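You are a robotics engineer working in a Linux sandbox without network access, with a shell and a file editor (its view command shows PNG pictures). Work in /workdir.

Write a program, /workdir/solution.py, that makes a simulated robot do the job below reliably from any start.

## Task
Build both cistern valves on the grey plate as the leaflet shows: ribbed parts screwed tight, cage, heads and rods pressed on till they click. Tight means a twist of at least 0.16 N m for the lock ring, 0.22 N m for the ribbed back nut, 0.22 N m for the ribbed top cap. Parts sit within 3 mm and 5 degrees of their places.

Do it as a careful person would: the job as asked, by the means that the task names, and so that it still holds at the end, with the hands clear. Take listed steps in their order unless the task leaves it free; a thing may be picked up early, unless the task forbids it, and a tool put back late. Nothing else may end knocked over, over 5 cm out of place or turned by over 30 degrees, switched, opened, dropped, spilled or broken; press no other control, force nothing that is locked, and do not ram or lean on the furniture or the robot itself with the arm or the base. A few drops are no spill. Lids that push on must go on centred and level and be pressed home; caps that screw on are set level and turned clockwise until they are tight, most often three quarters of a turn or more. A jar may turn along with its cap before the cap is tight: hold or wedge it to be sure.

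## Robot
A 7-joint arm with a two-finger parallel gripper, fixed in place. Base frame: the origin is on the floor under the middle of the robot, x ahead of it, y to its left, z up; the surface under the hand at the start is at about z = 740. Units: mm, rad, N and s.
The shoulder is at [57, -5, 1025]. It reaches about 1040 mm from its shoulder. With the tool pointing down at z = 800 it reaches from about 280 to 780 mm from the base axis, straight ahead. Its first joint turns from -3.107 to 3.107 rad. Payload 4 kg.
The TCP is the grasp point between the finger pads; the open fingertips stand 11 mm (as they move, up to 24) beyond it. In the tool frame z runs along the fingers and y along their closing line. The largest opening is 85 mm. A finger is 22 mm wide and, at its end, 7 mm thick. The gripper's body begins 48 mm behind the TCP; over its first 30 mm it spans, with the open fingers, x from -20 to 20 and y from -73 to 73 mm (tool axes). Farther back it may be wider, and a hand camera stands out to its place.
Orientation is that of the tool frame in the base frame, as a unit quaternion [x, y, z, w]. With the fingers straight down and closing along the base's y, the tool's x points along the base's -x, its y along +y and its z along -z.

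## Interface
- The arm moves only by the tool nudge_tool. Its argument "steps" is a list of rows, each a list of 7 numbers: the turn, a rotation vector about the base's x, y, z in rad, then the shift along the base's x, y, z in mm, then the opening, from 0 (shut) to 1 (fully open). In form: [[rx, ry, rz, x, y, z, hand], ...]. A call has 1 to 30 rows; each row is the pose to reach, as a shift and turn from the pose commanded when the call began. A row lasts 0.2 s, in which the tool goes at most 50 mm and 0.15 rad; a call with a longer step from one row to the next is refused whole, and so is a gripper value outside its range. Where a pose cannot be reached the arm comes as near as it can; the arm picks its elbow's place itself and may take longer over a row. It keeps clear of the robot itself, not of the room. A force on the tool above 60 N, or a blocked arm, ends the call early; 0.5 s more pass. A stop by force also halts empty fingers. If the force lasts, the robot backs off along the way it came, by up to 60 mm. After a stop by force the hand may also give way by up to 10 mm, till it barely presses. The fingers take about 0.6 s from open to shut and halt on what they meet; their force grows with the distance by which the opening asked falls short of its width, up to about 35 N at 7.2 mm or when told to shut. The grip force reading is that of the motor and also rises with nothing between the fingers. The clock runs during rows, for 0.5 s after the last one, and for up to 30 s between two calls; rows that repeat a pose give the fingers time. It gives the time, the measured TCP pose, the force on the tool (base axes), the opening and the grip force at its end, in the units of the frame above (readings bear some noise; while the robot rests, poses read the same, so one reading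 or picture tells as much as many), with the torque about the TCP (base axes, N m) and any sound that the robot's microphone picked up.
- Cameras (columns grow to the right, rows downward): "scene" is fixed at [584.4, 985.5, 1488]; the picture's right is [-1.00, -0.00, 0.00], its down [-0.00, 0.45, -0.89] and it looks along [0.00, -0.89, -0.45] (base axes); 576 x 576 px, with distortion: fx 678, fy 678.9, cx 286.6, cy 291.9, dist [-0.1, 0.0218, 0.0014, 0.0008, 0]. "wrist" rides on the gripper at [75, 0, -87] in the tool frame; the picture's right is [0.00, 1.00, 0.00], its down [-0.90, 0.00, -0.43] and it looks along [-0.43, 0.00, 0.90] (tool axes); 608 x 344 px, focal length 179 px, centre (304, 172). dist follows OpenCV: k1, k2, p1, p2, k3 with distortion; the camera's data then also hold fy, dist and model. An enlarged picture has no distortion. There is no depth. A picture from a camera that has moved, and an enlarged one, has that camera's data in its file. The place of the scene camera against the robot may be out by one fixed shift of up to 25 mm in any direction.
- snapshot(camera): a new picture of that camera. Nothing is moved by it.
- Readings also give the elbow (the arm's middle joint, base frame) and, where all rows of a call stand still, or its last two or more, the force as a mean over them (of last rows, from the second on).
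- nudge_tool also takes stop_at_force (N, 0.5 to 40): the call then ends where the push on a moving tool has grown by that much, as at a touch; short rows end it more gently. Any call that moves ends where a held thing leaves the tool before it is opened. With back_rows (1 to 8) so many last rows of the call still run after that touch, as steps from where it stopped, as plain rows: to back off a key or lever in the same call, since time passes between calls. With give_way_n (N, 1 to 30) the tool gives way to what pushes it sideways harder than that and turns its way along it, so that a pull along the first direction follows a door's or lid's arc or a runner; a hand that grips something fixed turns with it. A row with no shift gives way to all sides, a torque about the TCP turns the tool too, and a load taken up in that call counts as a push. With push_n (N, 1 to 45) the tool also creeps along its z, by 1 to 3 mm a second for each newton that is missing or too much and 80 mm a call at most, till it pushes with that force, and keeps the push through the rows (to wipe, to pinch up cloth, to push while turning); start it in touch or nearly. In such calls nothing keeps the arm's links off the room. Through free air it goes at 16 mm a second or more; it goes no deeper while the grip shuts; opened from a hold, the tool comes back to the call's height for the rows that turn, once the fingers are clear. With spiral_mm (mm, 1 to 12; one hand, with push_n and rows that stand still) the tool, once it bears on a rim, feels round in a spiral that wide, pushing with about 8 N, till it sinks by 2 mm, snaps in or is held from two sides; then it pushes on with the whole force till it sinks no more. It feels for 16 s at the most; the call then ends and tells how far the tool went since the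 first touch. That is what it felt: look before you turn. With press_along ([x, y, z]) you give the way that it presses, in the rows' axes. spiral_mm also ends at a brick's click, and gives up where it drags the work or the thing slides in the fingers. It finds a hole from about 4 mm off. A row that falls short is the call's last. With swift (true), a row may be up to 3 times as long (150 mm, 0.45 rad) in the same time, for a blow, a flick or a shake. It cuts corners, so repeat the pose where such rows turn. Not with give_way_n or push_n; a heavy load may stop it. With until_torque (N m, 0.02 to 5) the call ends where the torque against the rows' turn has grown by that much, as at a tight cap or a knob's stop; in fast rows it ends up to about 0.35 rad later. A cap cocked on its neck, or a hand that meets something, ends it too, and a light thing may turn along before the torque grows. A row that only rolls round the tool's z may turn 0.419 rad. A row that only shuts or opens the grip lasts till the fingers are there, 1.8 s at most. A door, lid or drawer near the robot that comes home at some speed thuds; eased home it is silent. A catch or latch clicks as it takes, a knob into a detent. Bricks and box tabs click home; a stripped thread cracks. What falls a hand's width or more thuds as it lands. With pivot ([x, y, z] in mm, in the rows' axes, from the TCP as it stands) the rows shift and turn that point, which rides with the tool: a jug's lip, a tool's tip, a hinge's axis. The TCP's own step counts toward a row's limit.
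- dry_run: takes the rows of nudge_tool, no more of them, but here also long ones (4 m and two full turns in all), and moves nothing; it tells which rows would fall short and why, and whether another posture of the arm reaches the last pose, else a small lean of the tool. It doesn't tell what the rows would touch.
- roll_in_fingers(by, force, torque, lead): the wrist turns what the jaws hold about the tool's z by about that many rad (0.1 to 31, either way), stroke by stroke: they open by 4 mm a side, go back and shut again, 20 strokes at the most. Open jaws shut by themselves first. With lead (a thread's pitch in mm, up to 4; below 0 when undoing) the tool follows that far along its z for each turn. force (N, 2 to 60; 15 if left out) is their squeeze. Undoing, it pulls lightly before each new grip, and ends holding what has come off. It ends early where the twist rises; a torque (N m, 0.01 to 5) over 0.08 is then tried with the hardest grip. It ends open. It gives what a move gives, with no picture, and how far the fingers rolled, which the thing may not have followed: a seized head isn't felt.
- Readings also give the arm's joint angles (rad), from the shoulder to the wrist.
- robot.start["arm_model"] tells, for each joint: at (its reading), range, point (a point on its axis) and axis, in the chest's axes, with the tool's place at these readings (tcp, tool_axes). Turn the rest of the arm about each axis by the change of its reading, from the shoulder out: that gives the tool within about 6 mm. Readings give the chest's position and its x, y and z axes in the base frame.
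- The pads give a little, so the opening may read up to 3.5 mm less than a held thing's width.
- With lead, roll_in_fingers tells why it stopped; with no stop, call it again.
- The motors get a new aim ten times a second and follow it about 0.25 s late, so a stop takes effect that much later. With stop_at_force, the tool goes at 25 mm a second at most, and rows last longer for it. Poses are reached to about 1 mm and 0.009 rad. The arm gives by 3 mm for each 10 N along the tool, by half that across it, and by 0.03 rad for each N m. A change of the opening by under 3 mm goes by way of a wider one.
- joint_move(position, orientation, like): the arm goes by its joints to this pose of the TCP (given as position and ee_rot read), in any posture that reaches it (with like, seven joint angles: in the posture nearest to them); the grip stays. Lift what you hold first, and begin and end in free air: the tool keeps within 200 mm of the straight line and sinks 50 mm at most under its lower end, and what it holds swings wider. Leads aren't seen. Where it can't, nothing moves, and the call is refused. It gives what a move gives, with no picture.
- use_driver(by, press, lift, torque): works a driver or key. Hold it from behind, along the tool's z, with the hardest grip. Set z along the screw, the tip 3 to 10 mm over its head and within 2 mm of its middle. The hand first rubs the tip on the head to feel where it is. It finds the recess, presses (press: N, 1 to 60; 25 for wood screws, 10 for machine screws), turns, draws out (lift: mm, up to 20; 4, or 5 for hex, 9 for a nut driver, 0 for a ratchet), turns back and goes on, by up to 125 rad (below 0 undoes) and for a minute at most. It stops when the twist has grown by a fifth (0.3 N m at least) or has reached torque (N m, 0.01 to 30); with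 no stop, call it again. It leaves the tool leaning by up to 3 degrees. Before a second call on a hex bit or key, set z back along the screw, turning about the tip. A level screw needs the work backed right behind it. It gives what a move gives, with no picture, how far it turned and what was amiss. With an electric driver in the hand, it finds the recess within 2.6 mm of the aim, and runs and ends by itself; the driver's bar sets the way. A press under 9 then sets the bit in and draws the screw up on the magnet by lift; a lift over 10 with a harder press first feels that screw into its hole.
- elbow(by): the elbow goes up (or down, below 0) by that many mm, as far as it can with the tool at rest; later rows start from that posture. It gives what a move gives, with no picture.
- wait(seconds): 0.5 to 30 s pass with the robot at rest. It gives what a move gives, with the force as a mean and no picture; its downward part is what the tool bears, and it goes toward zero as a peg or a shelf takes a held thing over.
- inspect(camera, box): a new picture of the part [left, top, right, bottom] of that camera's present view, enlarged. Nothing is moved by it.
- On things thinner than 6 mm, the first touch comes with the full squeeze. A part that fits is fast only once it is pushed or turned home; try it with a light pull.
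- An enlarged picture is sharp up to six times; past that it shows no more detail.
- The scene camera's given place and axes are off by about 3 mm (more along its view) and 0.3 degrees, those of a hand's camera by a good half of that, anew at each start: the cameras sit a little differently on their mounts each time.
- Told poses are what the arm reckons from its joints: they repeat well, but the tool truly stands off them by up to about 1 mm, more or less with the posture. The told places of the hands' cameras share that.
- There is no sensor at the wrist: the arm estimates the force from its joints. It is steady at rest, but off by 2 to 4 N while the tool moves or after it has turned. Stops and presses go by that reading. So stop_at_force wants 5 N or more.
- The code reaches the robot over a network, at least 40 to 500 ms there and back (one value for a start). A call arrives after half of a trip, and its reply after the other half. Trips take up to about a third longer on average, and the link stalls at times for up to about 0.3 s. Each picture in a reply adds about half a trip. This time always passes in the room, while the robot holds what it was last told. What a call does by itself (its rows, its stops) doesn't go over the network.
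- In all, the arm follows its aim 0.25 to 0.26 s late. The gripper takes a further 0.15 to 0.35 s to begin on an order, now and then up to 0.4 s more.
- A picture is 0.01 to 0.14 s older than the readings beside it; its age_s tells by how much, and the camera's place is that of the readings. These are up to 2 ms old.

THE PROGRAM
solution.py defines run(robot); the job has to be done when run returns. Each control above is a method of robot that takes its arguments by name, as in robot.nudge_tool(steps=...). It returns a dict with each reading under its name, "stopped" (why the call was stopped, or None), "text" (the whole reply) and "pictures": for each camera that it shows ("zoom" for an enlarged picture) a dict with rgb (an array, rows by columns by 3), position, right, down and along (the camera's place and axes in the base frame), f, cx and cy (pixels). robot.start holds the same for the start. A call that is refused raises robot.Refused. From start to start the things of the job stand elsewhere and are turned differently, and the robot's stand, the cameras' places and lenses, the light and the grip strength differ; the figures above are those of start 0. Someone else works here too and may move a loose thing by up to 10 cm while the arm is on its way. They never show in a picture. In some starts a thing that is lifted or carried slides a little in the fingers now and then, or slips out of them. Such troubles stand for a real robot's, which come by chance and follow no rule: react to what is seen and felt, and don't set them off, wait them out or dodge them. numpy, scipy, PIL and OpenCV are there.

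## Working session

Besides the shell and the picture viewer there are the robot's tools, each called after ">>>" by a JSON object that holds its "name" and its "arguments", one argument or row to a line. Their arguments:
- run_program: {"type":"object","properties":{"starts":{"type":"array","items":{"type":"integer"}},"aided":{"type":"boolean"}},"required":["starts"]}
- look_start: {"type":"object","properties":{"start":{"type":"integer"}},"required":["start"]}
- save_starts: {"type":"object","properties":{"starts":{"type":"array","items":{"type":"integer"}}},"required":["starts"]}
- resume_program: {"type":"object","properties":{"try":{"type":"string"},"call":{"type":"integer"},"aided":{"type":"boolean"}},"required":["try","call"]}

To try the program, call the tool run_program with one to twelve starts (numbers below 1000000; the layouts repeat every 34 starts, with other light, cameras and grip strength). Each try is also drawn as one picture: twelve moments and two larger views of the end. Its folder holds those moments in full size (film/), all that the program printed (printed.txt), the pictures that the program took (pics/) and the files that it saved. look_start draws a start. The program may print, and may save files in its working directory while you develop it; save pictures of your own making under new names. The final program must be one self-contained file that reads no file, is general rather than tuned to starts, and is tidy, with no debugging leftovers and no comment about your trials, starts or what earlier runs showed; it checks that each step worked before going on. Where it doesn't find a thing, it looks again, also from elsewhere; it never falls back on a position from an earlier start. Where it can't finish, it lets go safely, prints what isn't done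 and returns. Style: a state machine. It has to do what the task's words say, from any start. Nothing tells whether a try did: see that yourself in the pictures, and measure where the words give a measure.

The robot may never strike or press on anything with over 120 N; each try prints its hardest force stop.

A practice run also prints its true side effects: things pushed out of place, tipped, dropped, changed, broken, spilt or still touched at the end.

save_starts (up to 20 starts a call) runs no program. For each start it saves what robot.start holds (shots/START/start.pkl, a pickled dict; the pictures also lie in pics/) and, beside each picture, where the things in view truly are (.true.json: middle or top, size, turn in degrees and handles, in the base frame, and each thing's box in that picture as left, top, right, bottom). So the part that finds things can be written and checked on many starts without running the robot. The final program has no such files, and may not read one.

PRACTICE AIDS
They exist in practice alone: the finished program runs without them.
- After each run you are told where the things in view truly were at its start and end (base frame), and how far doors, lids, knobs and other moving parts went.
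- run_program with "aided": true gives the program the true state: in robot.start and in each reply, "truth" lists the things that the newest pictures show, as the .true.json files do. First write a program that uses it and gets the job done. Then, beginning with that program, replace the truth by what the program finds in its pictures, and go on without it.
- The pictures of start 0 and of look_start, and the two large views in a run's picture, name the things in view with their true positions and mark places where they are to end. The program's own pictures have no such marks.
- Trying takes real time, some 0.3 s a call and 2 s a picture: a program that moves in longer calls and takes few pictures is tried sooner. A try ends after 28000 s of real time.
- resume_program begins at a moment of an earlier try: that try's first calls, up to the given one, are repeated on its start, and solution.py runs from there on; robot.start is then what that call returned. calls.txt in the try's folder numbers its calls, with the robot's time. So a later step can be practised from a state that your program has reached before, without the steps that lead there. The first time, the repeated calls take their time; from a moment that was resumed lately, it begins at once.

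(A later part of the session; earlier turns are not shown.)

View /workdir/tmp/a.png

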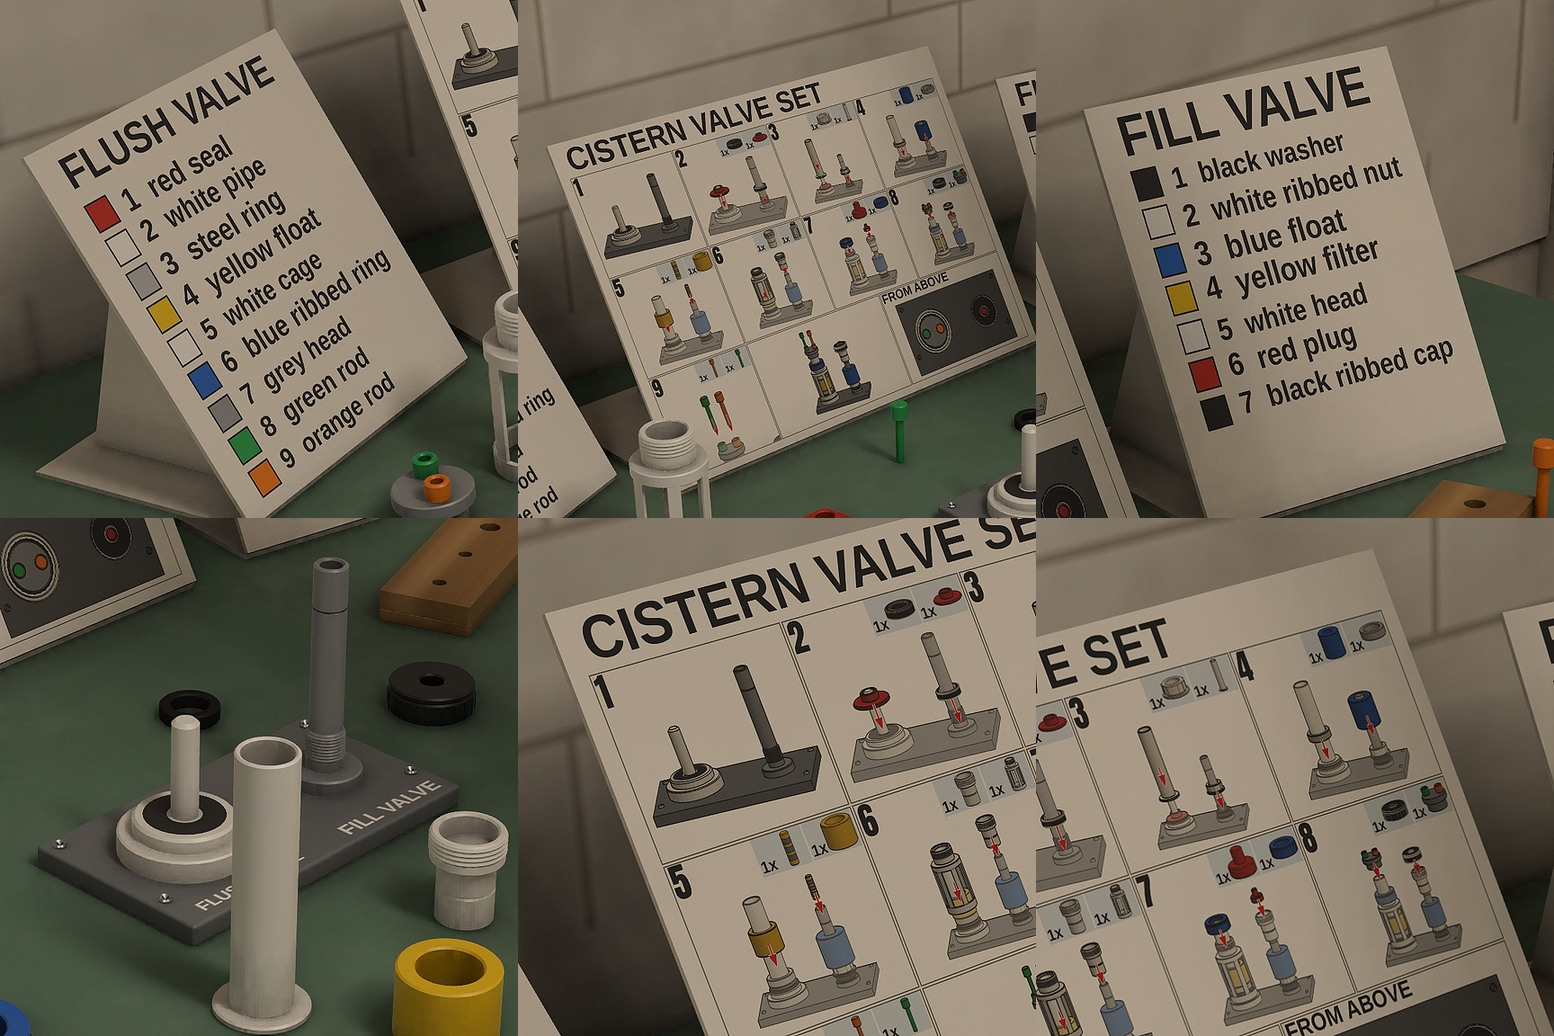

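View /workdir/tmp/b.png

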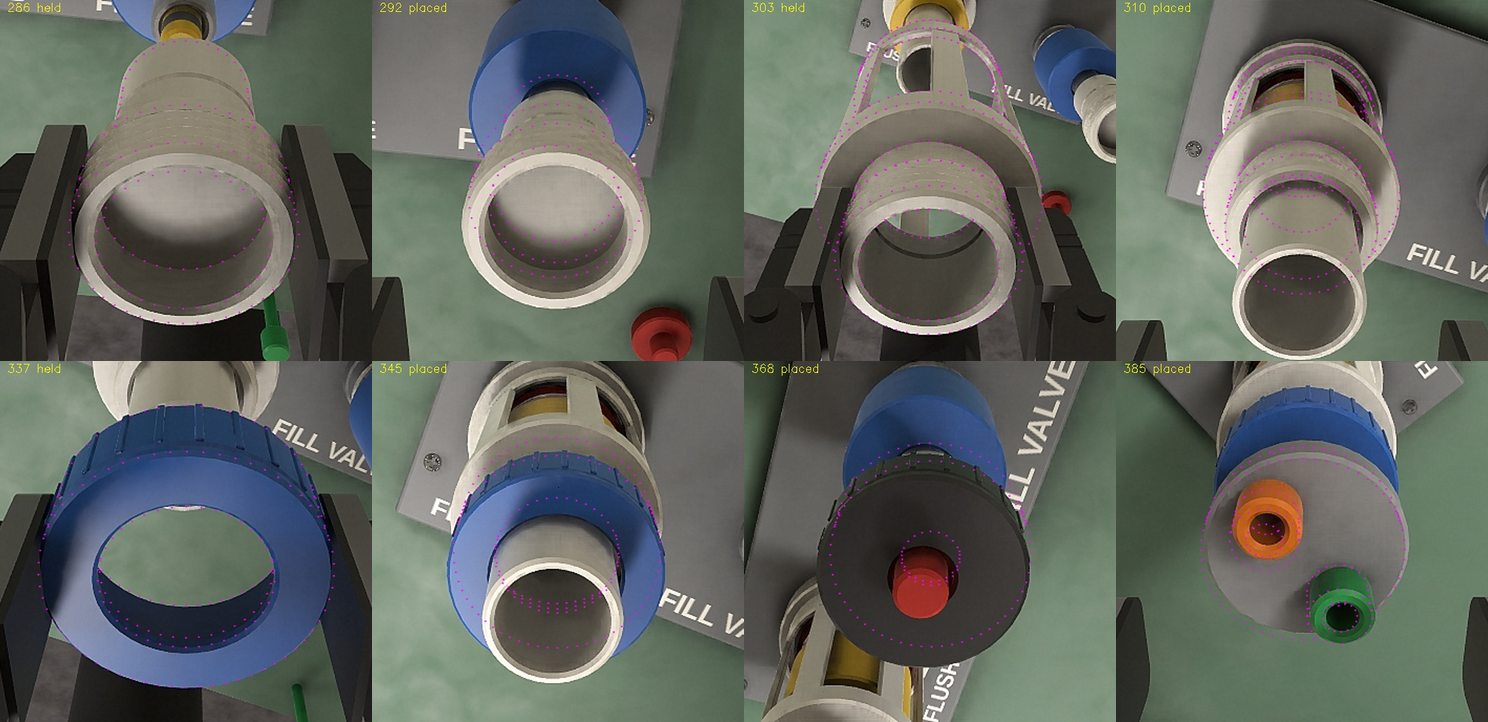

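```bash
cd /workdir && tmp/L 008 300 345 200 | cut -c1-220; grep -h RES runs/019_start74/log.txt | cut -c1-200 | head -50
```

```text
300   > nudge {n:4,last:[0,0,0,0,0,25.0,0.0]} [562.5,-177.7,879.8] F [1.0,-0.3,-0.6] T [0.09,0,-0.02] w 39.60 q3,6,7 [0.01,1.02,0.01] t 718.00  {stops so far:1,the hardest at 64 N}
300 place 3.31 9.26
301   > nudge {n:7,last:[0,0,0,0,0,160,0.0]} [561.8,-177.5,1039.6] F [0.4,-0.1,-0.6] T [0.08,-0.02,-0.09] w 39.60 q3,6,7 [0.02,1.46,0.01] t 720.50  {stops so far:1,the hardest at 64 N}
302   > joint {} [565.7,-283.4,1050.6] F [-0.9,-0.2,-1.9] T [0.17,-0.21,-0.14] w 39.60 q3,6,7 [0.02,1.6,0.05] t 722.30  {stops so far:1,the hardest at 64 N}
303 held [ 0.52 -0.05  0.  ] 0.29 free [0.21 0.33 0.14] [-0.25 -0.14 -0.  ] 0.30
304   > nudge {n:4,last:[-0,-0,-0,-0.48,0.19,-17.0,0.0]} [565.1,-283.0,1033.6] F [0.5,1.2,-0.2] T [-0.05,-0.07,-0.13] w 39.60 q3,6,7 [0.02,1.54,0.06] t 724.90  {stops so far:1,the hardest at 64 N}
304 truth ([565.0,-283.0,975.0],foot,179.0,yaw,-158.0,tilt,0,{})
305   > nudge {saf:7,n:30,last:[0,0,0,0,0,-89.0,0.0]} [565.4,-283.1,944.9] F [0.4,-0.5,-0.2] T [-0.06,0.23,0.2] w 39.60 q3,6,7 [0.02,1.29,0.06] t 731.80  {stops so far:1,the hardest at 64 N}
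306   > nudge {saf:7,n:28,last:[0,0,0,0,0,-80.1,0.0]} [565.8,-283.0,878.7] F [-1.9,-1.3,0.3] T [0.37,-0.49,-0.09] w 39.60 q3,6,7 [0.02,1.12,0.06] t 737.70 STOP25 {heard:snap,stops so far:1,the hardest
306 insert foot 24.20 entry 171.00 home 22
307   > nudge {push_n:30,n:8,last:[0,0,0,0,0,0,0.0]} [566.6,-283.5,875.0] F [-6.44,1.97,21.22] T [0.27,-0.01,0.09] w 39.60 q3,6,7 [0.02,1.1,0.06] t 740.20  {stops so far:1,the hardest at 64 N}
307 pressed foot 20.51 
308   > nudge {n:1,last:[0,0,0,0,0,0,0.62]} [567.6,-283.3,873.9] F [-0.87,-0.44,-1.15] T [0.15,-0.21,-0.05] w 52.40 q3,6,7 [0.02,1.1,0.06] t 742.20  {stops so far:1,the hardest at 64 N}
309   > nudge {n:8,last:[0,0,0,0,0,96.0,0.62]} [565.3,-283.1,952.0] F [-0.4,-1.4,-2.2] T [0.4,-0.17,-0.08] w 52.40 q3,6,7 [0.02,1.31,0.06] t 744.80  {stops so far:1,the hardest at 64 N}
310 truth ([566.0,-283.0,820.0],foot,24.0,yaw,-159.0,tilt,0,{})
310 ===== diaphragm plug
310 grasp 0.00 (28,(np.float64(2.6645352591003757e-15),np.float64(0.0),30.0))
311   > joint {} [350.7,-305.5,953.4] F [-1.4,-0.4,-1.7] T [0.13,-0.31,-0.14] w 52.40 q3,6,7 [0.02,1.05,0.01] t 750.30  {stops so far:1,the hardest at 64 N}
312   > nudge {n:8,last:[0,0,0,0,0,-120,0.62]} [350.2,-305.1,832.1] F [-1.2,-0.6,-1.9] T [0.24,-0.25,-0.22] w 52.40 q3,6,7 [0.03,0.69,0.02] t 752.80  {stops so far:1,the hardest at 64 N}
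313   > nudge {n:1,last:[0,0,0,0,0,0,0.33]} [350.3,-305.2,832.5] F [-1.47,-0.78,-1.42] T [0.26,-0.31,-0.22] w 27.60 q3,6,7 [0.03,0.69,0.02] t 754.40  {stops so far:1,the hardest at 64 N}
314 locate [ 350.26 -304.52  740.  ] [-0.55  0.44  0.  ] 0.79
315   > nudge {n:4,last:[0,0,0,-0.55,0.44,-37.0,0.33]} [349.9,-304.4,795.3] F [-0.5,0.2,-1.4] T [0.07,-0.13,-0.04] w 27.60 q3,6,7 [0.03,0.59,0.03] t 756.80  {stops so far:1,the hardest at 64 N}
316   > nudge {saf:8,n:5,last:[0,0,0,0,0,-18.5,0.33]} [350.2,-305.0,776.9] F [0,-0.5,1.6] T [-0.05,0.04,0.01] w 27.60 q3,6,7 [0.02,0.54,0.03] t 758.70  {stops so far:1,the hardest at 64 N}
317   > nudge {n:1,last:[0,0,0,0,0,0,0.0]} [350.3,-305.1,777.2] F [-0.23,-0.53,1.75] T [-0.02,-0.03,-0.04] w 12.00 q3,6,7 [0.02,0.54,0.03] t 760.20  {stops so far:1,the hardest at 64 N}
318   > nudge {n:4,last:[0,0,0,0,0,25.0,0.0]} [350,-304.8,802.5] F [-1.6,-0.6,0.9] T [-0.03,-0.17,-0.12] w 12.00 q3,6,7 [0.03,0.61,0.03] t 762.00  {stops so far:1,the hardest at 64 N}
318 place 48.08 -6.76
319   > nudge {n:6,last:[0,0,0,0,0,140,0.0]} [350,-304.4,942.9] F [-0.7,1.2,0.4] T [-0.19,-0.09,-0.05] w 12.00 q3,6,7 [0.04,1.02,0.02] t 764.30  {stops so far:1,the hardest at 64 N}
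320   > joint {} [491.6,-357.4,968.0] F [0.3,-0.2,1.1] T [-0.09,-0.08,-0.01] w 11.50 q3,6,7 [-0.02,1.31,2.39] t 772.30  {stops so far:1,the hardest at 64 N}
321 held [-0.37  0.1   0.  ] 0.78 free [-1.54  0.15  4.55] [-0.55  9.13  0.13] 0.75
322   > nudge {n:4,last:[0,0,-0,-0.15,0.35,-17.0,0.0]} [491.5,-357.1,951.0] F [-1.2,0.2,-0.6] T [-0.08,-0.33,0.21] w 11.50 q3,6,7 [-0.03,1.26,2.39] t 774.90  {stops so far:1,the hardest at 64 N}
322 truth ([491.0,-358.0,925.0],foot,174.0,yaw,-163.0,tilt,0,{})
323   > nudge {saf:7,n:15,last:[0,0,0,0,0,-41.8,0.0]} [491.5,-356.9,932.3] F [0.3,1.0,2.2] T [-0.03,0.01,-0.21] w 11.50 q3,6,7 [-0.03,1.22,2.39] t 777.50 STOP9 {stops so far:1,the hardest at 64 N,stop
323 insert foot 155.10 entry 166.00 home 144
324   > nudge {n:1,last:[0,0,0,0,0,0,0.28]} [491.5,-356.9,932.2] F [0.59,0.76,1.69] T [-0.03,0,-0.19] w 24.80 q3,6,7 [-0.03,1.22,2.39] t 779.10  {stops so far:1,the hardest at 64 N}
325   > nudge {n:6,last:[0,0,0,0,0,70,0.28]} [491.7,-357.1,1002.4] F [0.8,0.1,0.1] T [-0.02,0.18,-0.19] w 24.80 q3,6,7 [-0.04,1.41,2.39] t 781.30  {stops so far:1,the hardest at 64 N}
326 truth ([491.0,-357.0,907.0],foot,155.0,yaw,-163.0,tilt,0,{})
326 ===== lock ring
326 grasp 0.21 (68,(np.float64(2.6645352591003757e-15),np.float64(0.0),30.0))
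327   > joint {} [759.8,29.5,844.0] F [1.0,0.6,1.5] T [-0.09,0.15,-0.28] w 24.80 q3,6,7 [0.03,1.47,0.01] t 791.80  {stops so far:1,the hardest at 64 N}
328   > nudge {n:3,last:[0,0,0,0,0,-20,0.28]} [759.8,30.6,824.4] F [0.4,-0.1,1.7] T [-0.09,0.13,-0.26] w 24.80 q3,6,7 [0.03,1.42,0.01] t 793.40  {stops so far:1,the hardest at 64 N}
329   > nudge {n:1,last:[0,0,0,0,0,0,0.8]} [759.7,30.6,824.7] F [0.15,0,0.94] T [-0.07,0.11,-0.28] w 68.00 q3,6,7 [0.03,1.42,0.01] t 795.60  {stops so far:1,the hardest at 64 N}
330 locate [758.86  29.2  740.  ] [-0.79 -1.3   0.  ] 0.69
331   > nudge {n:4,last:[0,0,0,-0.79,-1.3,-37.0,0.8]} [758.8,29.3,787.3] F [2.4,-0.4,0.7] T [0.01,0.34,-0.26] w 68.00 q3,6,7 [0.03,1.33,0.02] t 798.10  {stops so far:1,the hardest at 64 N}
332   > nudge {saf:8,n:6,last:[0,0,0,0,0,-23.4,0.8]} [758.4,29.1,763.6] F [-0.1,1.3,1.4] T [-0.12,0.06,0.04] w 68.00 q3,6,7 [0.03,1.29,0.02] t 800.30  {stops so far:1,the hardest at 64 N}
333   > nudge {n:1,last:[0,0,0,0,0,0,0.0]} [758.5,29.1,764.0] F [0.16,0.71,0.94] T [0.01,0.12,0.03] w 51.10 q3,6,7 [0.03,1.29,0.02] t 802.40  {stops so far:1,the hardest at 64 N}
334   > nudge {n:4,last:[0,0,0,0,0,25.0,0.0]} [759.0,29.0,789.6] F [-0.6,1.0,-0.7] T [-0.05,0.09,0.01] w 51.10 q3,6,7 [0.03,1.34,0.02] t 804.20  {stops so far:1,the hardest at 64 N}
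334 place 1.59 11.07
335   > nudge {n:5,last:[0,0,0,0,0,100,0.0]} [758.8,29.2,889.2] F [-0.8,1.1,0.7] T [-0.01,-0.11,0.01] w 51.10 q3,6,7 [0.03,1.59,0.01] t 806.20  {stops so far:1,the hardest at 64 N}
336   > joint {} [564.3,-283.3,960.5] F [-0.7,0.8,0.1] T [-0.03,0.06,-0.16] w 51.10 q3,6,7 [0.01,1.34,0.16] t 809.30  {stops so far:1,the hardest at 64 N}
337 held [ 0.61  0.03 -0.  ] 0.63 free [ 0.55  0.06 -0.01] [-0.17 -0.73  0.01] 0.65
338   > nudge {n:4,last:[0,0,-0,-0.56,0.24,-17.0,0.0]} [564.7,-283.2,943.1] F [-1.8,0.1,0.2] T [0.18,-0.09,0.05] w 51.10 q3,6,7 [0.01,1.29,0.16] t 811.80  {stops so far:1,the hardest at 64 N}
338 truth ([565.0,-283.0,928.0],foot,179.0,yaw,50,tilt,0,{})
339   > nudge {saf:7,n:26,last:[0,0,0,0,0,-73.1,0.0]} [565.1,-282.8,893.3] F [1.0,-0.3,0.7] T [-0.12,-0.05,-0.02] w 51.10 q3,6,7 [0.01,1.17,0.16] t 816.50 STOP19 {stops so far:1,the hardest at 64 N,st
339 insert foot 129.30 entry 171.00 home 118
340 truth ([566.0,-283.0,879.0],foot,129.0,yaw,50,tilt,0,{})
341   > roll_ {by:12,lead:3,torque:0.24} [564.9,-283.6,893.1] F [1.0,-0.4,0.7] T [-0.09,0.07,0.04] w 51.10 q3,6,7 [0.01,1.17,0.14] t 820.50 it has come off its thread and is still held {heard:pop,stop
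342 truth ([565.0,-284.0,879.0],foot,129.0,yaw,49.0,tilt,0,{})
343   > nudge {n:1,last:[0,0,0,0,0,0,0.75]} [564.9,-283.6,893.2] F [1.08,-0.26,0.97] T [-0.15,0.15,0.06] w 64.30 q3,6,7 [0.01,1.17,0.14] t 822.70  {stops so far:1,the hardest at 64 N}
344   > nudge {n:7,last:[0,0,0,0,0,77.9,0.75]} [564.6,-283.1,971.5] F [0.3,1.6,-0.6] T [-0.53,-0.15,0.08] w 64.00 q3,6,7 [0.02,1.37,0.14] t 825.10  {stops so far:1,the hardest at 64 N}
345 truth ([565.0,-283.0,879.0],foot,129.0,yaw,49.0,tilt,0,{})
345 ===== ribbed top cap
345 grasp 0.04 (64,(np.float64(0.1400000000000028),np.float64(0.0),np.float64(17.153492095183488)))
61 RES cage held F [-1.56 -1.41  2.05] [ 564.9 -283.2  863.9] snap [566.0, -283.0, 820.0] -139.00 0 ring -27.00 123.00 T [ 0.15 -0.46 -0.18] 
63 RES open F [-2.18 -1.29  1.66] [ 564.5 -283.2  863.6] None [566.0, -283.0, 820.0] -139.00 0 ring -27.00 123.00 T [ 0.17 -0.4  -0.16] 
66 RES ring held F [-2.48 -0.87  2.34] [ 564.5 -283.   886.2] pop [566.0, -282.0, 820.0] -139.00 0 ring -27.00 122.00 T [ 0.16 -0.39 -0.27] 
68 RES opened F [-2.84 -0.55  2.56] [ 564.5 -283.   886.2] None [566.0, -282.0, 820.0] -139.00 0 ring -27.00 122.00 T [ 0.15 -0.43 -0.24] 
73 RES cage held F [-1.86 -3.05  2.39] [ 564.4 -283.6  863.7] snap [566.0, -283.0, 820.0] -139.00 0 ring -27.00 123.00 T [ 0.22 -0.23 -0.19] 
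75 RES open F [-1.64 -2.62  1.89] [ 564.7 -283.4  863.5] None [566.0, -283.0, 820.0] -139.00 0 ring -27.00 123.00 T [ 0.23 -0.12 -0.2 ] 
78 RES ring held F [-2.25 -1.65  2.28] [ 564.5 -283.   886.3] pop [565.0, -282.0, 820.0] -139.00 0 ring -27.00 122.00 T [ 0.2  -0.34 -0.25] 
80 RES opened F [-2.23 -1.41  1.9 ] [ 564.4 -283.   886.3] None [565.0, -282.0, 820.0] -139.00 0 ring -27.00 122.00 T [ 0.21 -0.25 -0.21] 
85 RES cage held F [-3.11 -2.08  2.92] [ 564.2 -283.7  863.5] snap [566.0, -283.0, 820.0] -139.00 0 ring -27.00 123.00 T [ 0.17 -0.46 -0.29] 
87 RES open F [-3.39 -1.83  2.47] [ 564.7 -282.8  863.7] None [566.0, -283.0, 820.0] -139.00 0 ring -27.00 123.00 T [ 0.07 -0.42 -0.28] 
90 RES ring held F [-1.97  0.77  1.93] [ 564.5 -282.9  885.7] pop [565.0, -282.0, 820.0] -139.00 0 ring -27.00 122.00 T [-0.11 -0.26 -0.31] 
92 RES opened F [-1.88  1.06  2.  ] [ 564.5 -283.   885.7] None [565.0, -282.0, 820.0] -139.00 0 ring -27.00 122.00 T [-0.09 -0.23 -0.28] 
97 RES cage held F [-2.25 -1.11  1.83] [ 564.9 -283.5  863.7] snap [566.0, -283.0, 820.0] -139.00 0 ring -27.00 123.00 T [ 0.17 -0.3  -0.22] 
99 RES open F [-2.28 -0.98  1.92] [ 564.8 -283.5  863.7] None [566.0, -283.0, 820.0] -139.00 0 ring -27.00 123.00 T [ 0.12 -0.39 -0.2 ] 
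102 RES ring held F [-2.07 -1.73  2.21] [ 564.6 -283.4  886. ] None [566.0, -283.0, 820.0] -139.00 0 ring -27.00 123.00 T [-0.14 -0.25 -0.28] 
104 RES turned F [ 1.7 -0.3  3.6] [ 565.1 -282.8  885.6] pop [566.0, -283.0, 820.0] 169.00 0 ring -141.00 122.00 T [-0.09  0.13  0.09] 
106 RES opened F [0.95 0.69 1.65] [ 564.6 -283.2  884. ] None [566.0, -283.0, 820.0] 169.00 0 ring -141.00 122.00 T [-0.12  0.15  0.19] 
111 RES cage held F [ 0.24 -0.95 -0.81] [ 565.2 -283.5  863.8] snap [566.0, -283.0, 820.0] 169.00 0 ring -141.00 122.00 T [ 0.21 -0.09  0.04] 
113 RES open F [ 0.67 -0.61 -1.22] [ 564.7 -283.2  863.3] None [566.0, -283.0, 820.0] 169.00 0 ring -141.00 122.00 T [ 0.04 -0.14  0.03] 
116 RES ring held F [ 0.32 -0.43  0.29] [ 564.9 -283.1  885.1] pop [565.0, -283.0, 820.0] 168.00 0 ring -141.00 122.00 T [0.03 0.   0.03] 
118 RES opened F [ 0.34 -0.32  0.4 ] [ 564.9 -283.2  885.1] None [565.0, -283.0, 820.0] 168.00 0 ring -141.00 122.00 T [0.03 0.06 0.11] 
123 RES cage held F [-0.44 -0.45  0.74] [ 564.9 -283.5  863.9] snap [566.0, -283.0, 820.0] 168.00 0 ring -142.00 122.00 T [ 0.09 -0.05  0.01] 
125 RES open F [-0.69 -0.37  0.56] [ 564.9 -283.5  863.9] None [566.0, -283.0, 820.0] 168.00 0 ring -142.00 122.00 T [ 0.06 -0.07 -0.03] 
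128 RES ring held F [ 0.43 -0.05 -0.82] [ 564.5 -283.2  884.7] pop [565.0, -283.0, 820.0] 168.00 0 ring -141.00 122.00 T [-0.01  0.13  0.12] 
130 RES opened F [ 0.37  0.11 -0.98] [ 564.5 -283.2  884.8] None [565.0, -283.0, 820.0] 168.00 0 ring -141.00 122.00 T [-0.02  0.09  0.09] 
135 RES cage held F [-0.28 -0.52 -0.52] [ 564.7 -283.7  863.9] snap [566.0, -283.0, 820.0] 168.00 0 ring -141.00 122.00 T [-0.07 -0.09  0.03] 
137 RES open F [-0.66 -0.57 -0.88] [ 564.9 -283.2  863.7] None [566.0, -283.0, 820.0] 168.00 0 ring -141.00 122.00 T [-0.05 -0.14  0.09] 
140 RES ring held F [-0.09 -0.64 -1.29] [ 564.8 -283.5  885.5] pop [565.0, -283.0, 820.0] 168.00 0 ring -141.00 122.00 T [ 0.03 -0.04  0.11] 
142 RES opened F [ 0.3  -0.79 -1.92] [ 564.8 -283.5  885.5] None [565.0, -283.0, 820.0] 168.00 0 ring -141.00 122.00 T [ 0.09 -0.03  0.14] 
147 RES cage held F [-0.32  0.62 -0.21] [ 565.  -283.4  863.8] None [566.0, -283.0, 820.0] 168.00 0 ring -142.00 122.00 T [-0.1  -0.07  0.12] 
149 RES open F [-0.49  0.62 -0.29] [ 565.  -283.4  863.8] None [566.0, -283.0, 820.0] 168.00 0 ring -142.00 122.00 T [-0.1  -0.15  0.12] 
152 RES ring held F [-0.42 -0.51 -1.23] [ 564.6 -283.1  884.8] None [565.0, -283.0, 820.0] 168.00 0 ring -141.00 122.00 T [ 0.05 -0.02  0.02] 
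154 RES turned F [0.8 0.7 4.2] [ 565.1 -283.1  884.5] None [565.0, -284.0, 820.0] 94.00 0 ring 104.00 122.00 T [-0.07  0.16  0.02] 
156 RES opened F [1.1  0.82 0.39] [ 565.  -283.   884.5] None [565.0, -283.0, 820.0] 94.00 0 ring 104.00 122.00 T [-0.02  0.12  0.05] 
159 RES ring held F [ 0.32 -0.71  2.  ] [ 564.5 -283.4  884.3] None [565.0, -283.0, 820.0] 94.00 0 ring 104.00 122.00 T [ 0.15  0.   -0.02] 
161 RES turned F [0.4 2.4 3. ] [ 565.  -283.2  883.8] None [565.0, -283.0, 820.0] 54.00 0 ring -11.00 121.00 T [-0.33  0.13  0.16] 
163 RES opened F [0.41 2.59 0.35] [ 565.  -283.   881.6] None [565.0, -283.0, 820.0] 54.00 0 ring -11.00 121.00 T [-0.33  0.17  0.19] 
```

```bash
cd /workdir && tmp/L 010_start74 44 100 200 | cut -c1-200; cat runs/010_start74/printed.txt | head
```

```text
44   > nudge {n:5,last:[0,0,0,0,0,110,0.0]} [757.9,29.5,898.4] F [0.5,0.3,-0.5] T [0.13,0.1,0.01] w 51.30 q3,6,7 [-0.01,1.62,0.0] t 98.30  
45   > nudge {n:2,last:[0,0,0,0,0,0,0.0]} [758.1,29.6,899.5] F [0.25,0.19,-0.79] T [0.13,0.07,-0.06] w 51.30 q3,6,7 [-0.01,1.62,0.0] t 99.40  
45 place 1.83 10.72
46   > joint {} [564.0,-282.8,960.1] F [-0.1,-0.4,-0.9] T [0.07,-0.02,-0.04] w 51.30 q3,6,7 [0.02,1.33,0.02] t 102.10  
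47 held [-0.18  0.07  0.  ] 0.56 free [-0.85  0.09  0.78] [-0.11 -0.61  0.  ] 0.58
48   > nudge {n:4,last:[-0,0,0,0.19,-0.02,-17.0,0.0]} [564.0,-283.0,942.8] F [-0.5,-0.5,0.2] T [0.07,-0.1,0.09] w 51.30 q3,6,7 [0.02,1.29,0.03] t 104.00  
49   > nudge {saf:7,n:25,last:[0,0,0,0,0,-71.0,0.0]} [564.7,-283.1,893.3] F [0.5,0.4,-1.2] T [-0.05,0.14,-0.1] w 51.30 q3,6,7 [0.02,1.17,0.03] t 108.80 STOP20 {heard:pop}
49 insert foot 129.50 entry 171 home 120
50 truth [(lock ring,129.0,42.0),(valve cage,24.0,-158.0)]
51   > nudge {until_torque:0.3,n:8,last:[-0,0,-1.2,0.09,0.02,-1.18,0.0]} [564.8,-283.1,893.1] F [1.2,1.33,3.01] T [-0.13,0.12,0.17] w 51.30 q3,6,7 [0.32,1.17,-1.02] t 113.70  
52   > nudge {until_torque:0.3,n:8,last:[0,0,-1.2,0,0,-0.48,0.0]} [565.1,-283.4,892.8] F [2.25,-0.43,2.37] T [0.02,0.3,0.19] w 51.30 q3,6,7 [0.61,1.23,-2.08] t 116.30  
53   > nudge {until_torque:0.3,n:8,last:[0,0,-1.2,0,0,-0.48,0.0]} [564.4,-283.5,892.4] F [1.9,2.9,-0.1] T [-0.25,0.11,0.26] w 51.30 q3,6,7 [1.06,1.38,-3.06] t 119.70 stopped in row 7:the torque grew b
54 truth [(lock ring,128.0,-164.0),(valve cage,24.0,110.0)]
55 truth [(lock ring,128.0,-164.0),(valve cage,24.0,110.0)]
56   > nudge {n:1,last:[0,0,0,0,0,0,0.77]} [564.3,-283.4,892.4] F [1.17,2.82,-1.47] T [-0.27,0.14,0.24] w 66.50 q3,6,7 [1.06,1.38,-3.06] t 121.40  
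57   > nudge {n:25,last:[0,0,0.1,0.39,0.42,-1.24,0.77]} [565.0,-283.0,891.2] F [-1.84,0.49,0.52] T [-0.22,-0.28,-0.09] w 66.50 q3,6,7 [-1.17,1.44,2.22] t 128.10  
58   > joint {} [564.7,-282.9,890.7] F [-0.2,0.8,-0.8] T [-0.16,0.05,-0.08] w 66.50 q3,6,7 [0,1.15,2.81] t 131.90  
59   > nudge {n:1,last:[0,0,0,0,0,0,0.0]} [564.9,-283.2,891.1] F [-0.38,1.22,-0.34] T [-0.32,0.02,-0.02] w 51.50 q3,6,7 [0,1.15,2.8] t 133.90  
60   > nudge {until_torque:0.3,n:8,last:[0,0,-1.2,0,0,-0.48,0.0]} [565.1,-283.2,891.1] F [-2.85,-1.75,2.65] T [0.16,-0.31,-0.26] w 51.50 q3,6,7 [0.3,1.17,1.75] t 136.20  
61   > nudge {until_torque:0.3,n:8,last:[0,0,-1.2,0,0,-0.48,0.0]} [565.0,-283.5,891.1] F [-0.01,-0.25,4.33] T [0.1,-0.05,0.03] w 51.50 q3,6,7 [0.58,1.22,0.7] t 138.50  
62   > nudge {until_torque:0.3,n:8,last:[0,0,-1.2,0,0,-0.48,0.0]} [564.8,-283.4,891.0] F [1.64,-0.92,1.14] T [0.2,0.18,0.08] w 51.50 q3,6,7 [0.85,1.29,-0.37] t 140.70  
63   > nudge {until_torque:0.3,n:8,last:[0,0,-1.2,0,0,-0.48,0.0]} [564.9,-283.3,890.6] F [1.65,1.68,2.99] T [-0.3,0.21,0.24] w 51.50 q3,6,7 [1.09,1.38,-1.47] t 143.80  
64   > nudge {until_torque:0.3,n:8,last:[0,0,-1.2,0,0,-0.48,0.0]} [564.8,-283.6,890.1] F [0.46,2.36,1.41] T [-0.21,0.17,0.26] w 51.50 q3,6,7 [1.3,1.5,-2.59] t 146.50  
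65 truth [(lock ring,127.0,-149.0),(valve cage,24.0,-85.0)]
66   > nudge {n:1,last:[0,0,0,0,0,0,0.77]} [564.9,-283.0,887.9] F [1.26,2.09,-0.5] T [-0.14,0.31,0.22] w 66.00 q3,6,7 [1.3,1.5,-2.59] t 147.90  
67   > nudge {n:25,last:[0,0,-0.27,0,0,-0,0.77]} [564.4,-283.0,888.8] F [0.23,-0.07,0.08] T [0.11,0.1,-0.17] w 66.00 q3,6,7 [-1.15,1.42,2.23] t 154.10  
68   > joint {} [564.9,-282.6,889.1] F [-0.4,-1.5,-1.2] T [0.22,-0.05,-0.12] w 66.00 q3,6,7 [0,1.15,2.8] t 157.80  
69   > nudge {n:1,last:[0,0,0,0,0,0,0.0]} [565.3,-282.7,889.3] F [-0.64,-1.39,0.24] T [0.15,-0.09,-0.09] w 51.30 q3,6,7 [0,1.15,2.8] t 159.80  
70   > nudge {until_torque:0.3,n:8,last:[0,0,-1.2,0,0,-0.48,0.0]} [565.0,-283.6,889.1] F [-1.86,-0.26,3.19] T [0.03,-0.17,-0.11] w 51.30 q3,6,7 [0.29,1.16,1.75] t 162.10  
71   > nudge {until_torque:0.3,n:8,last:[0,0,-1.2,0,0,-0.48,0.0]} [565.1,-283.5,888.8] F [0.72,-1.25,3.76] T [0.1,-0.09,-0.14] w 51.30 q3,6,7 [0.59,1.21,0.69] t 164.40  
72   > nudge {until_torque:0.3,n:8,last:[0,0,-1.21,0,0,-0.48,0.0]} [564.7,-283.5,888.5] F [-0.43,0.06,2.92] T [-0.16,-0.09,0.21] w 51.30 q3,6,7 [0.86,1.28,-0.38] t 167.10  
73   > nudge {until_torque:0.3,n:8,last:[0,0,-1.21,0,0,-0.48,0.0]} [564.5,-283.2,888.1] F [1.54,1.15,2.88] T [-0.17,0.36,0.13] w 51.30 q3,6,7 [1.09,1.38,-1.48] t 169.70  
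74   > nudge {until_torque:0.3,n:8,last:[0,0,-1.21,0,0,-0.48,0.0]} [564.4,-283.0,887.8] F [2.7,0.59,3.79] T [0.02,0.34,0.18] w 51.30 q3,6,7 [1.29,1.49,-2.6] t 172.40  
75 truth [(lock ring,125.0,-134.0),(valve cage,24.0,145.0)]
76   > nudge {n:1,last:[0,0,0,0,0,0,0.77]} [564.4,-283.0,886.5] F [2.87,1.02,1.56] T [-0.18,0.46,0.13] w 66.50 q3,6,7 [1.29,1.49,-2.6] t 174.00  
77   > nudge {n:25,last:[0,0,-0.26,0,0,-0,0.77]} [564.5,-283.2,885.7] F [-0.09,-1.49,0.84] T [0.28,-0.09,-0.07] w 66.50 q3,6,7 [-1.15,1.41,2.23] t 180.20  
78   > joint {} [564.9,-283.0,886.6] F [-0.6,-1.4,0.9] T [0.17,-0.07,-0.11] w 66.50 q3,6,7 [-0,1.14,2.8] t 184.00  
79   > nudge {n:1,last:[0,0,0,0,0,0,0.0]} [564.8,-283.0,886.4] F [-0.53,-1.38,1.04] T [0.2,-0.1,-0.11] w 52.00 q3,6,7 [-0,1.14,2.8] t 185.80  
80   > nudge {until_torque:0.3,n:8,last:[0,0,-1.2,0,0,-0.48,0.0]} [565.2,-283.1,886.4] F [-0.76,-0.74,3.53] T [0.09,-0.15,-0.07] w 52.00 q3,6,7 [0.29,1.16,1.75] t 188.10  
81   > nudge {until_torque:0.3,n:8,last:[0,0,-1.2,0,0,-0.48,0.0]} [565.2,-283.5,886.2] F [1.8,-1.28,3.57] T [0.05,0.08,-0.07] w 52.00 q3,6,7 [0.58,1.21,0.7] t 190.30  
82   > nudge {until_torque:0.3,n:8,last:[0,0,-1.2,0,0,-0.48,0.0]} [564.8,-283.3,886.1] F [-0.34,1.47,0.47] T [-0.24,-0.09,0.06] w 52.00 q3,6,7 [0.85,1.28,-0.38] t 192.60  
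83   > nudge {until_torque:0.3,n:8,last:[0,0,-1.21,0,0,-0.48,0.0]} [564.7,-283.1,885.8] F [1.53,-0.4,3.55] T [0.11,0.35,0.22] w 52.00 q3,6,7 [1.1,1.38,-1.47] t 195.70  
84   > nudge {until_torque:0.3,n:8,last:[0,0,-1.21,0,0,-0.48,0.0]} [564.6,-283.1,885.2] F [1.54,1.52,2.9] T [-0.2,0.23,0.16] w 52.00 q3,6,7 [1.29,1.49,-2.59] t 198.80  
85 truth [(lock ring,124.0,-120.0),(valve cage,24.0,-42.0)]
86   > nudge {n:1,last:[0,0,0,0,0,0,0.77]} [564.5,-282.9,885.2] F [1.85,1.7,-1.18] T [-0.22,0.18,0.24] w 66.00 q3,6,7 [1.29,1.49,-2.6] t 200.70  
87   > nudge {n:25,last:[0,0,-0.27,0,0,-0,0.77]} [564.2,-282.7,883.4] F [0.08,-0.03,0.17] T [-0.04,-0.09,-0.02] w 66.00 q3,6,7 [-0.89,1.29,2.35] t 207.00  
88   > joint {} [565.0,-282.8,884.5] F [-1.0,-0.1,-0.6] T [-0.02,-0.18,-0.03] w 66.00 q3,6,7 [-0.01,1.14,2.79] t 210.10  
89   > nudge {n:1,last:[0,0,0,0,0,0,0.0]} [564.9,-282.7,884.1] F [-1.06,-0.32,-0.58] T [-0.02,-0.17,-0.13] w 50.80 q3,6,7 [-0.01,1.14,2.79] t 211.90  
90   > nudge {until_torque:0.3,n:8,last:[0,0,-1.2,0,0,-0.48,0.0]} [565.0,-283.0,884.1] F [0.14,-2.06,3.37] T [0.29,0.02,-0.12] w 50.80 q3,6,7 [0.29,1.16,1.75] t 214.20  
91   > nudge {until_torque:0.3,n:8,last:[0,0,-1.21,0,0,-0.48,0.0]} [564.8,-283.5,884.1] F [-0.78,-0.26,3.72] T [-0.12,-0.16,0.04] w 50.80 q3,6,7 [0.58,1.2,0.69] t 216.50  
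92   > nudge {until_torque:0.3,n:8,last:[0,0,-1.21,0,0,-0.4,0.0]} [564.8,-283.5,883.9] F [0.45,-0.1,2.44] T [0.04,0.25,0.07] w 50.80 q3,6,7 [0.85,1.27,-0.38] t 218.80  
93   > nudge {until_torque:0.3,n:8,last:[0,0,-1.2,0,0,0,0.0]} [565.1,-283.1,883.8] F [1.36,0.73,2.01] T [-0.15,0.1,0.12] w 50.80 q3,6,7 [1.1,1.38,-1.47] t 221.40  
94   > nudge {until_torque:0.3,n:8,last:[0,0,-1.21,0,0,0,0.0]} [565.2,-283.1,883.8] F [2.92,1.77,2.57] T [-0.29,0.35,0.18] w 50.80 q3,6,7 [1.29,1.49,-2.6] t 224.50  
95 truth [(lock ring,123.0,-105.0),(valve cage,24.0,50.0)]
96   > nudge {n:1,last:[0,0,0,0,0,0,0.77]} [565.0,-283.2,882.6] F [2.33,2.09,0.65] T [-0.23,0.39,0.2] w 66.00 q3,6,7 [1.29,1.49,-2.6] t 226.10  
97   > nudge {n:25,last:[0,0,-0.26,0,0,0.48,0.77]} [564.7,-283.4,883.0] F [-0.72,-1.65,1.29] T [0.46,-0.03,0.05] w 66.00 q3,6,7 [-1.15,1.41,2.22] t 232.20  
98   > joint {} [564.9,-283.3,883.2] F [-2.6,0.3,0.2] T [0,-0.36,0.05] w 66.00 q3,6,7 [-0,1.13,2.8] t 236.00  
99   > nudge {n:1,last:[0,0,0,0,0,0,0.0]} [564.8,-283.4,882.8] F [-2.51,0.49,0.53] T [-0.05,-0.27,-0.01] w 52.00 q3,6,7 [-0,1.13,2.8] t 238.00  
100   > nudge {until_torque:0.3,n:8,last:[0,0,-1.2,0,0,-0.48,0.0]} [565.2,-282.8,883.0] F [1.62,-2.27,1.64] T [0.25,0.09,-0.21] w 52.00 q3,6,7 [0.29,1.15,1.76] t 240.30  
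```

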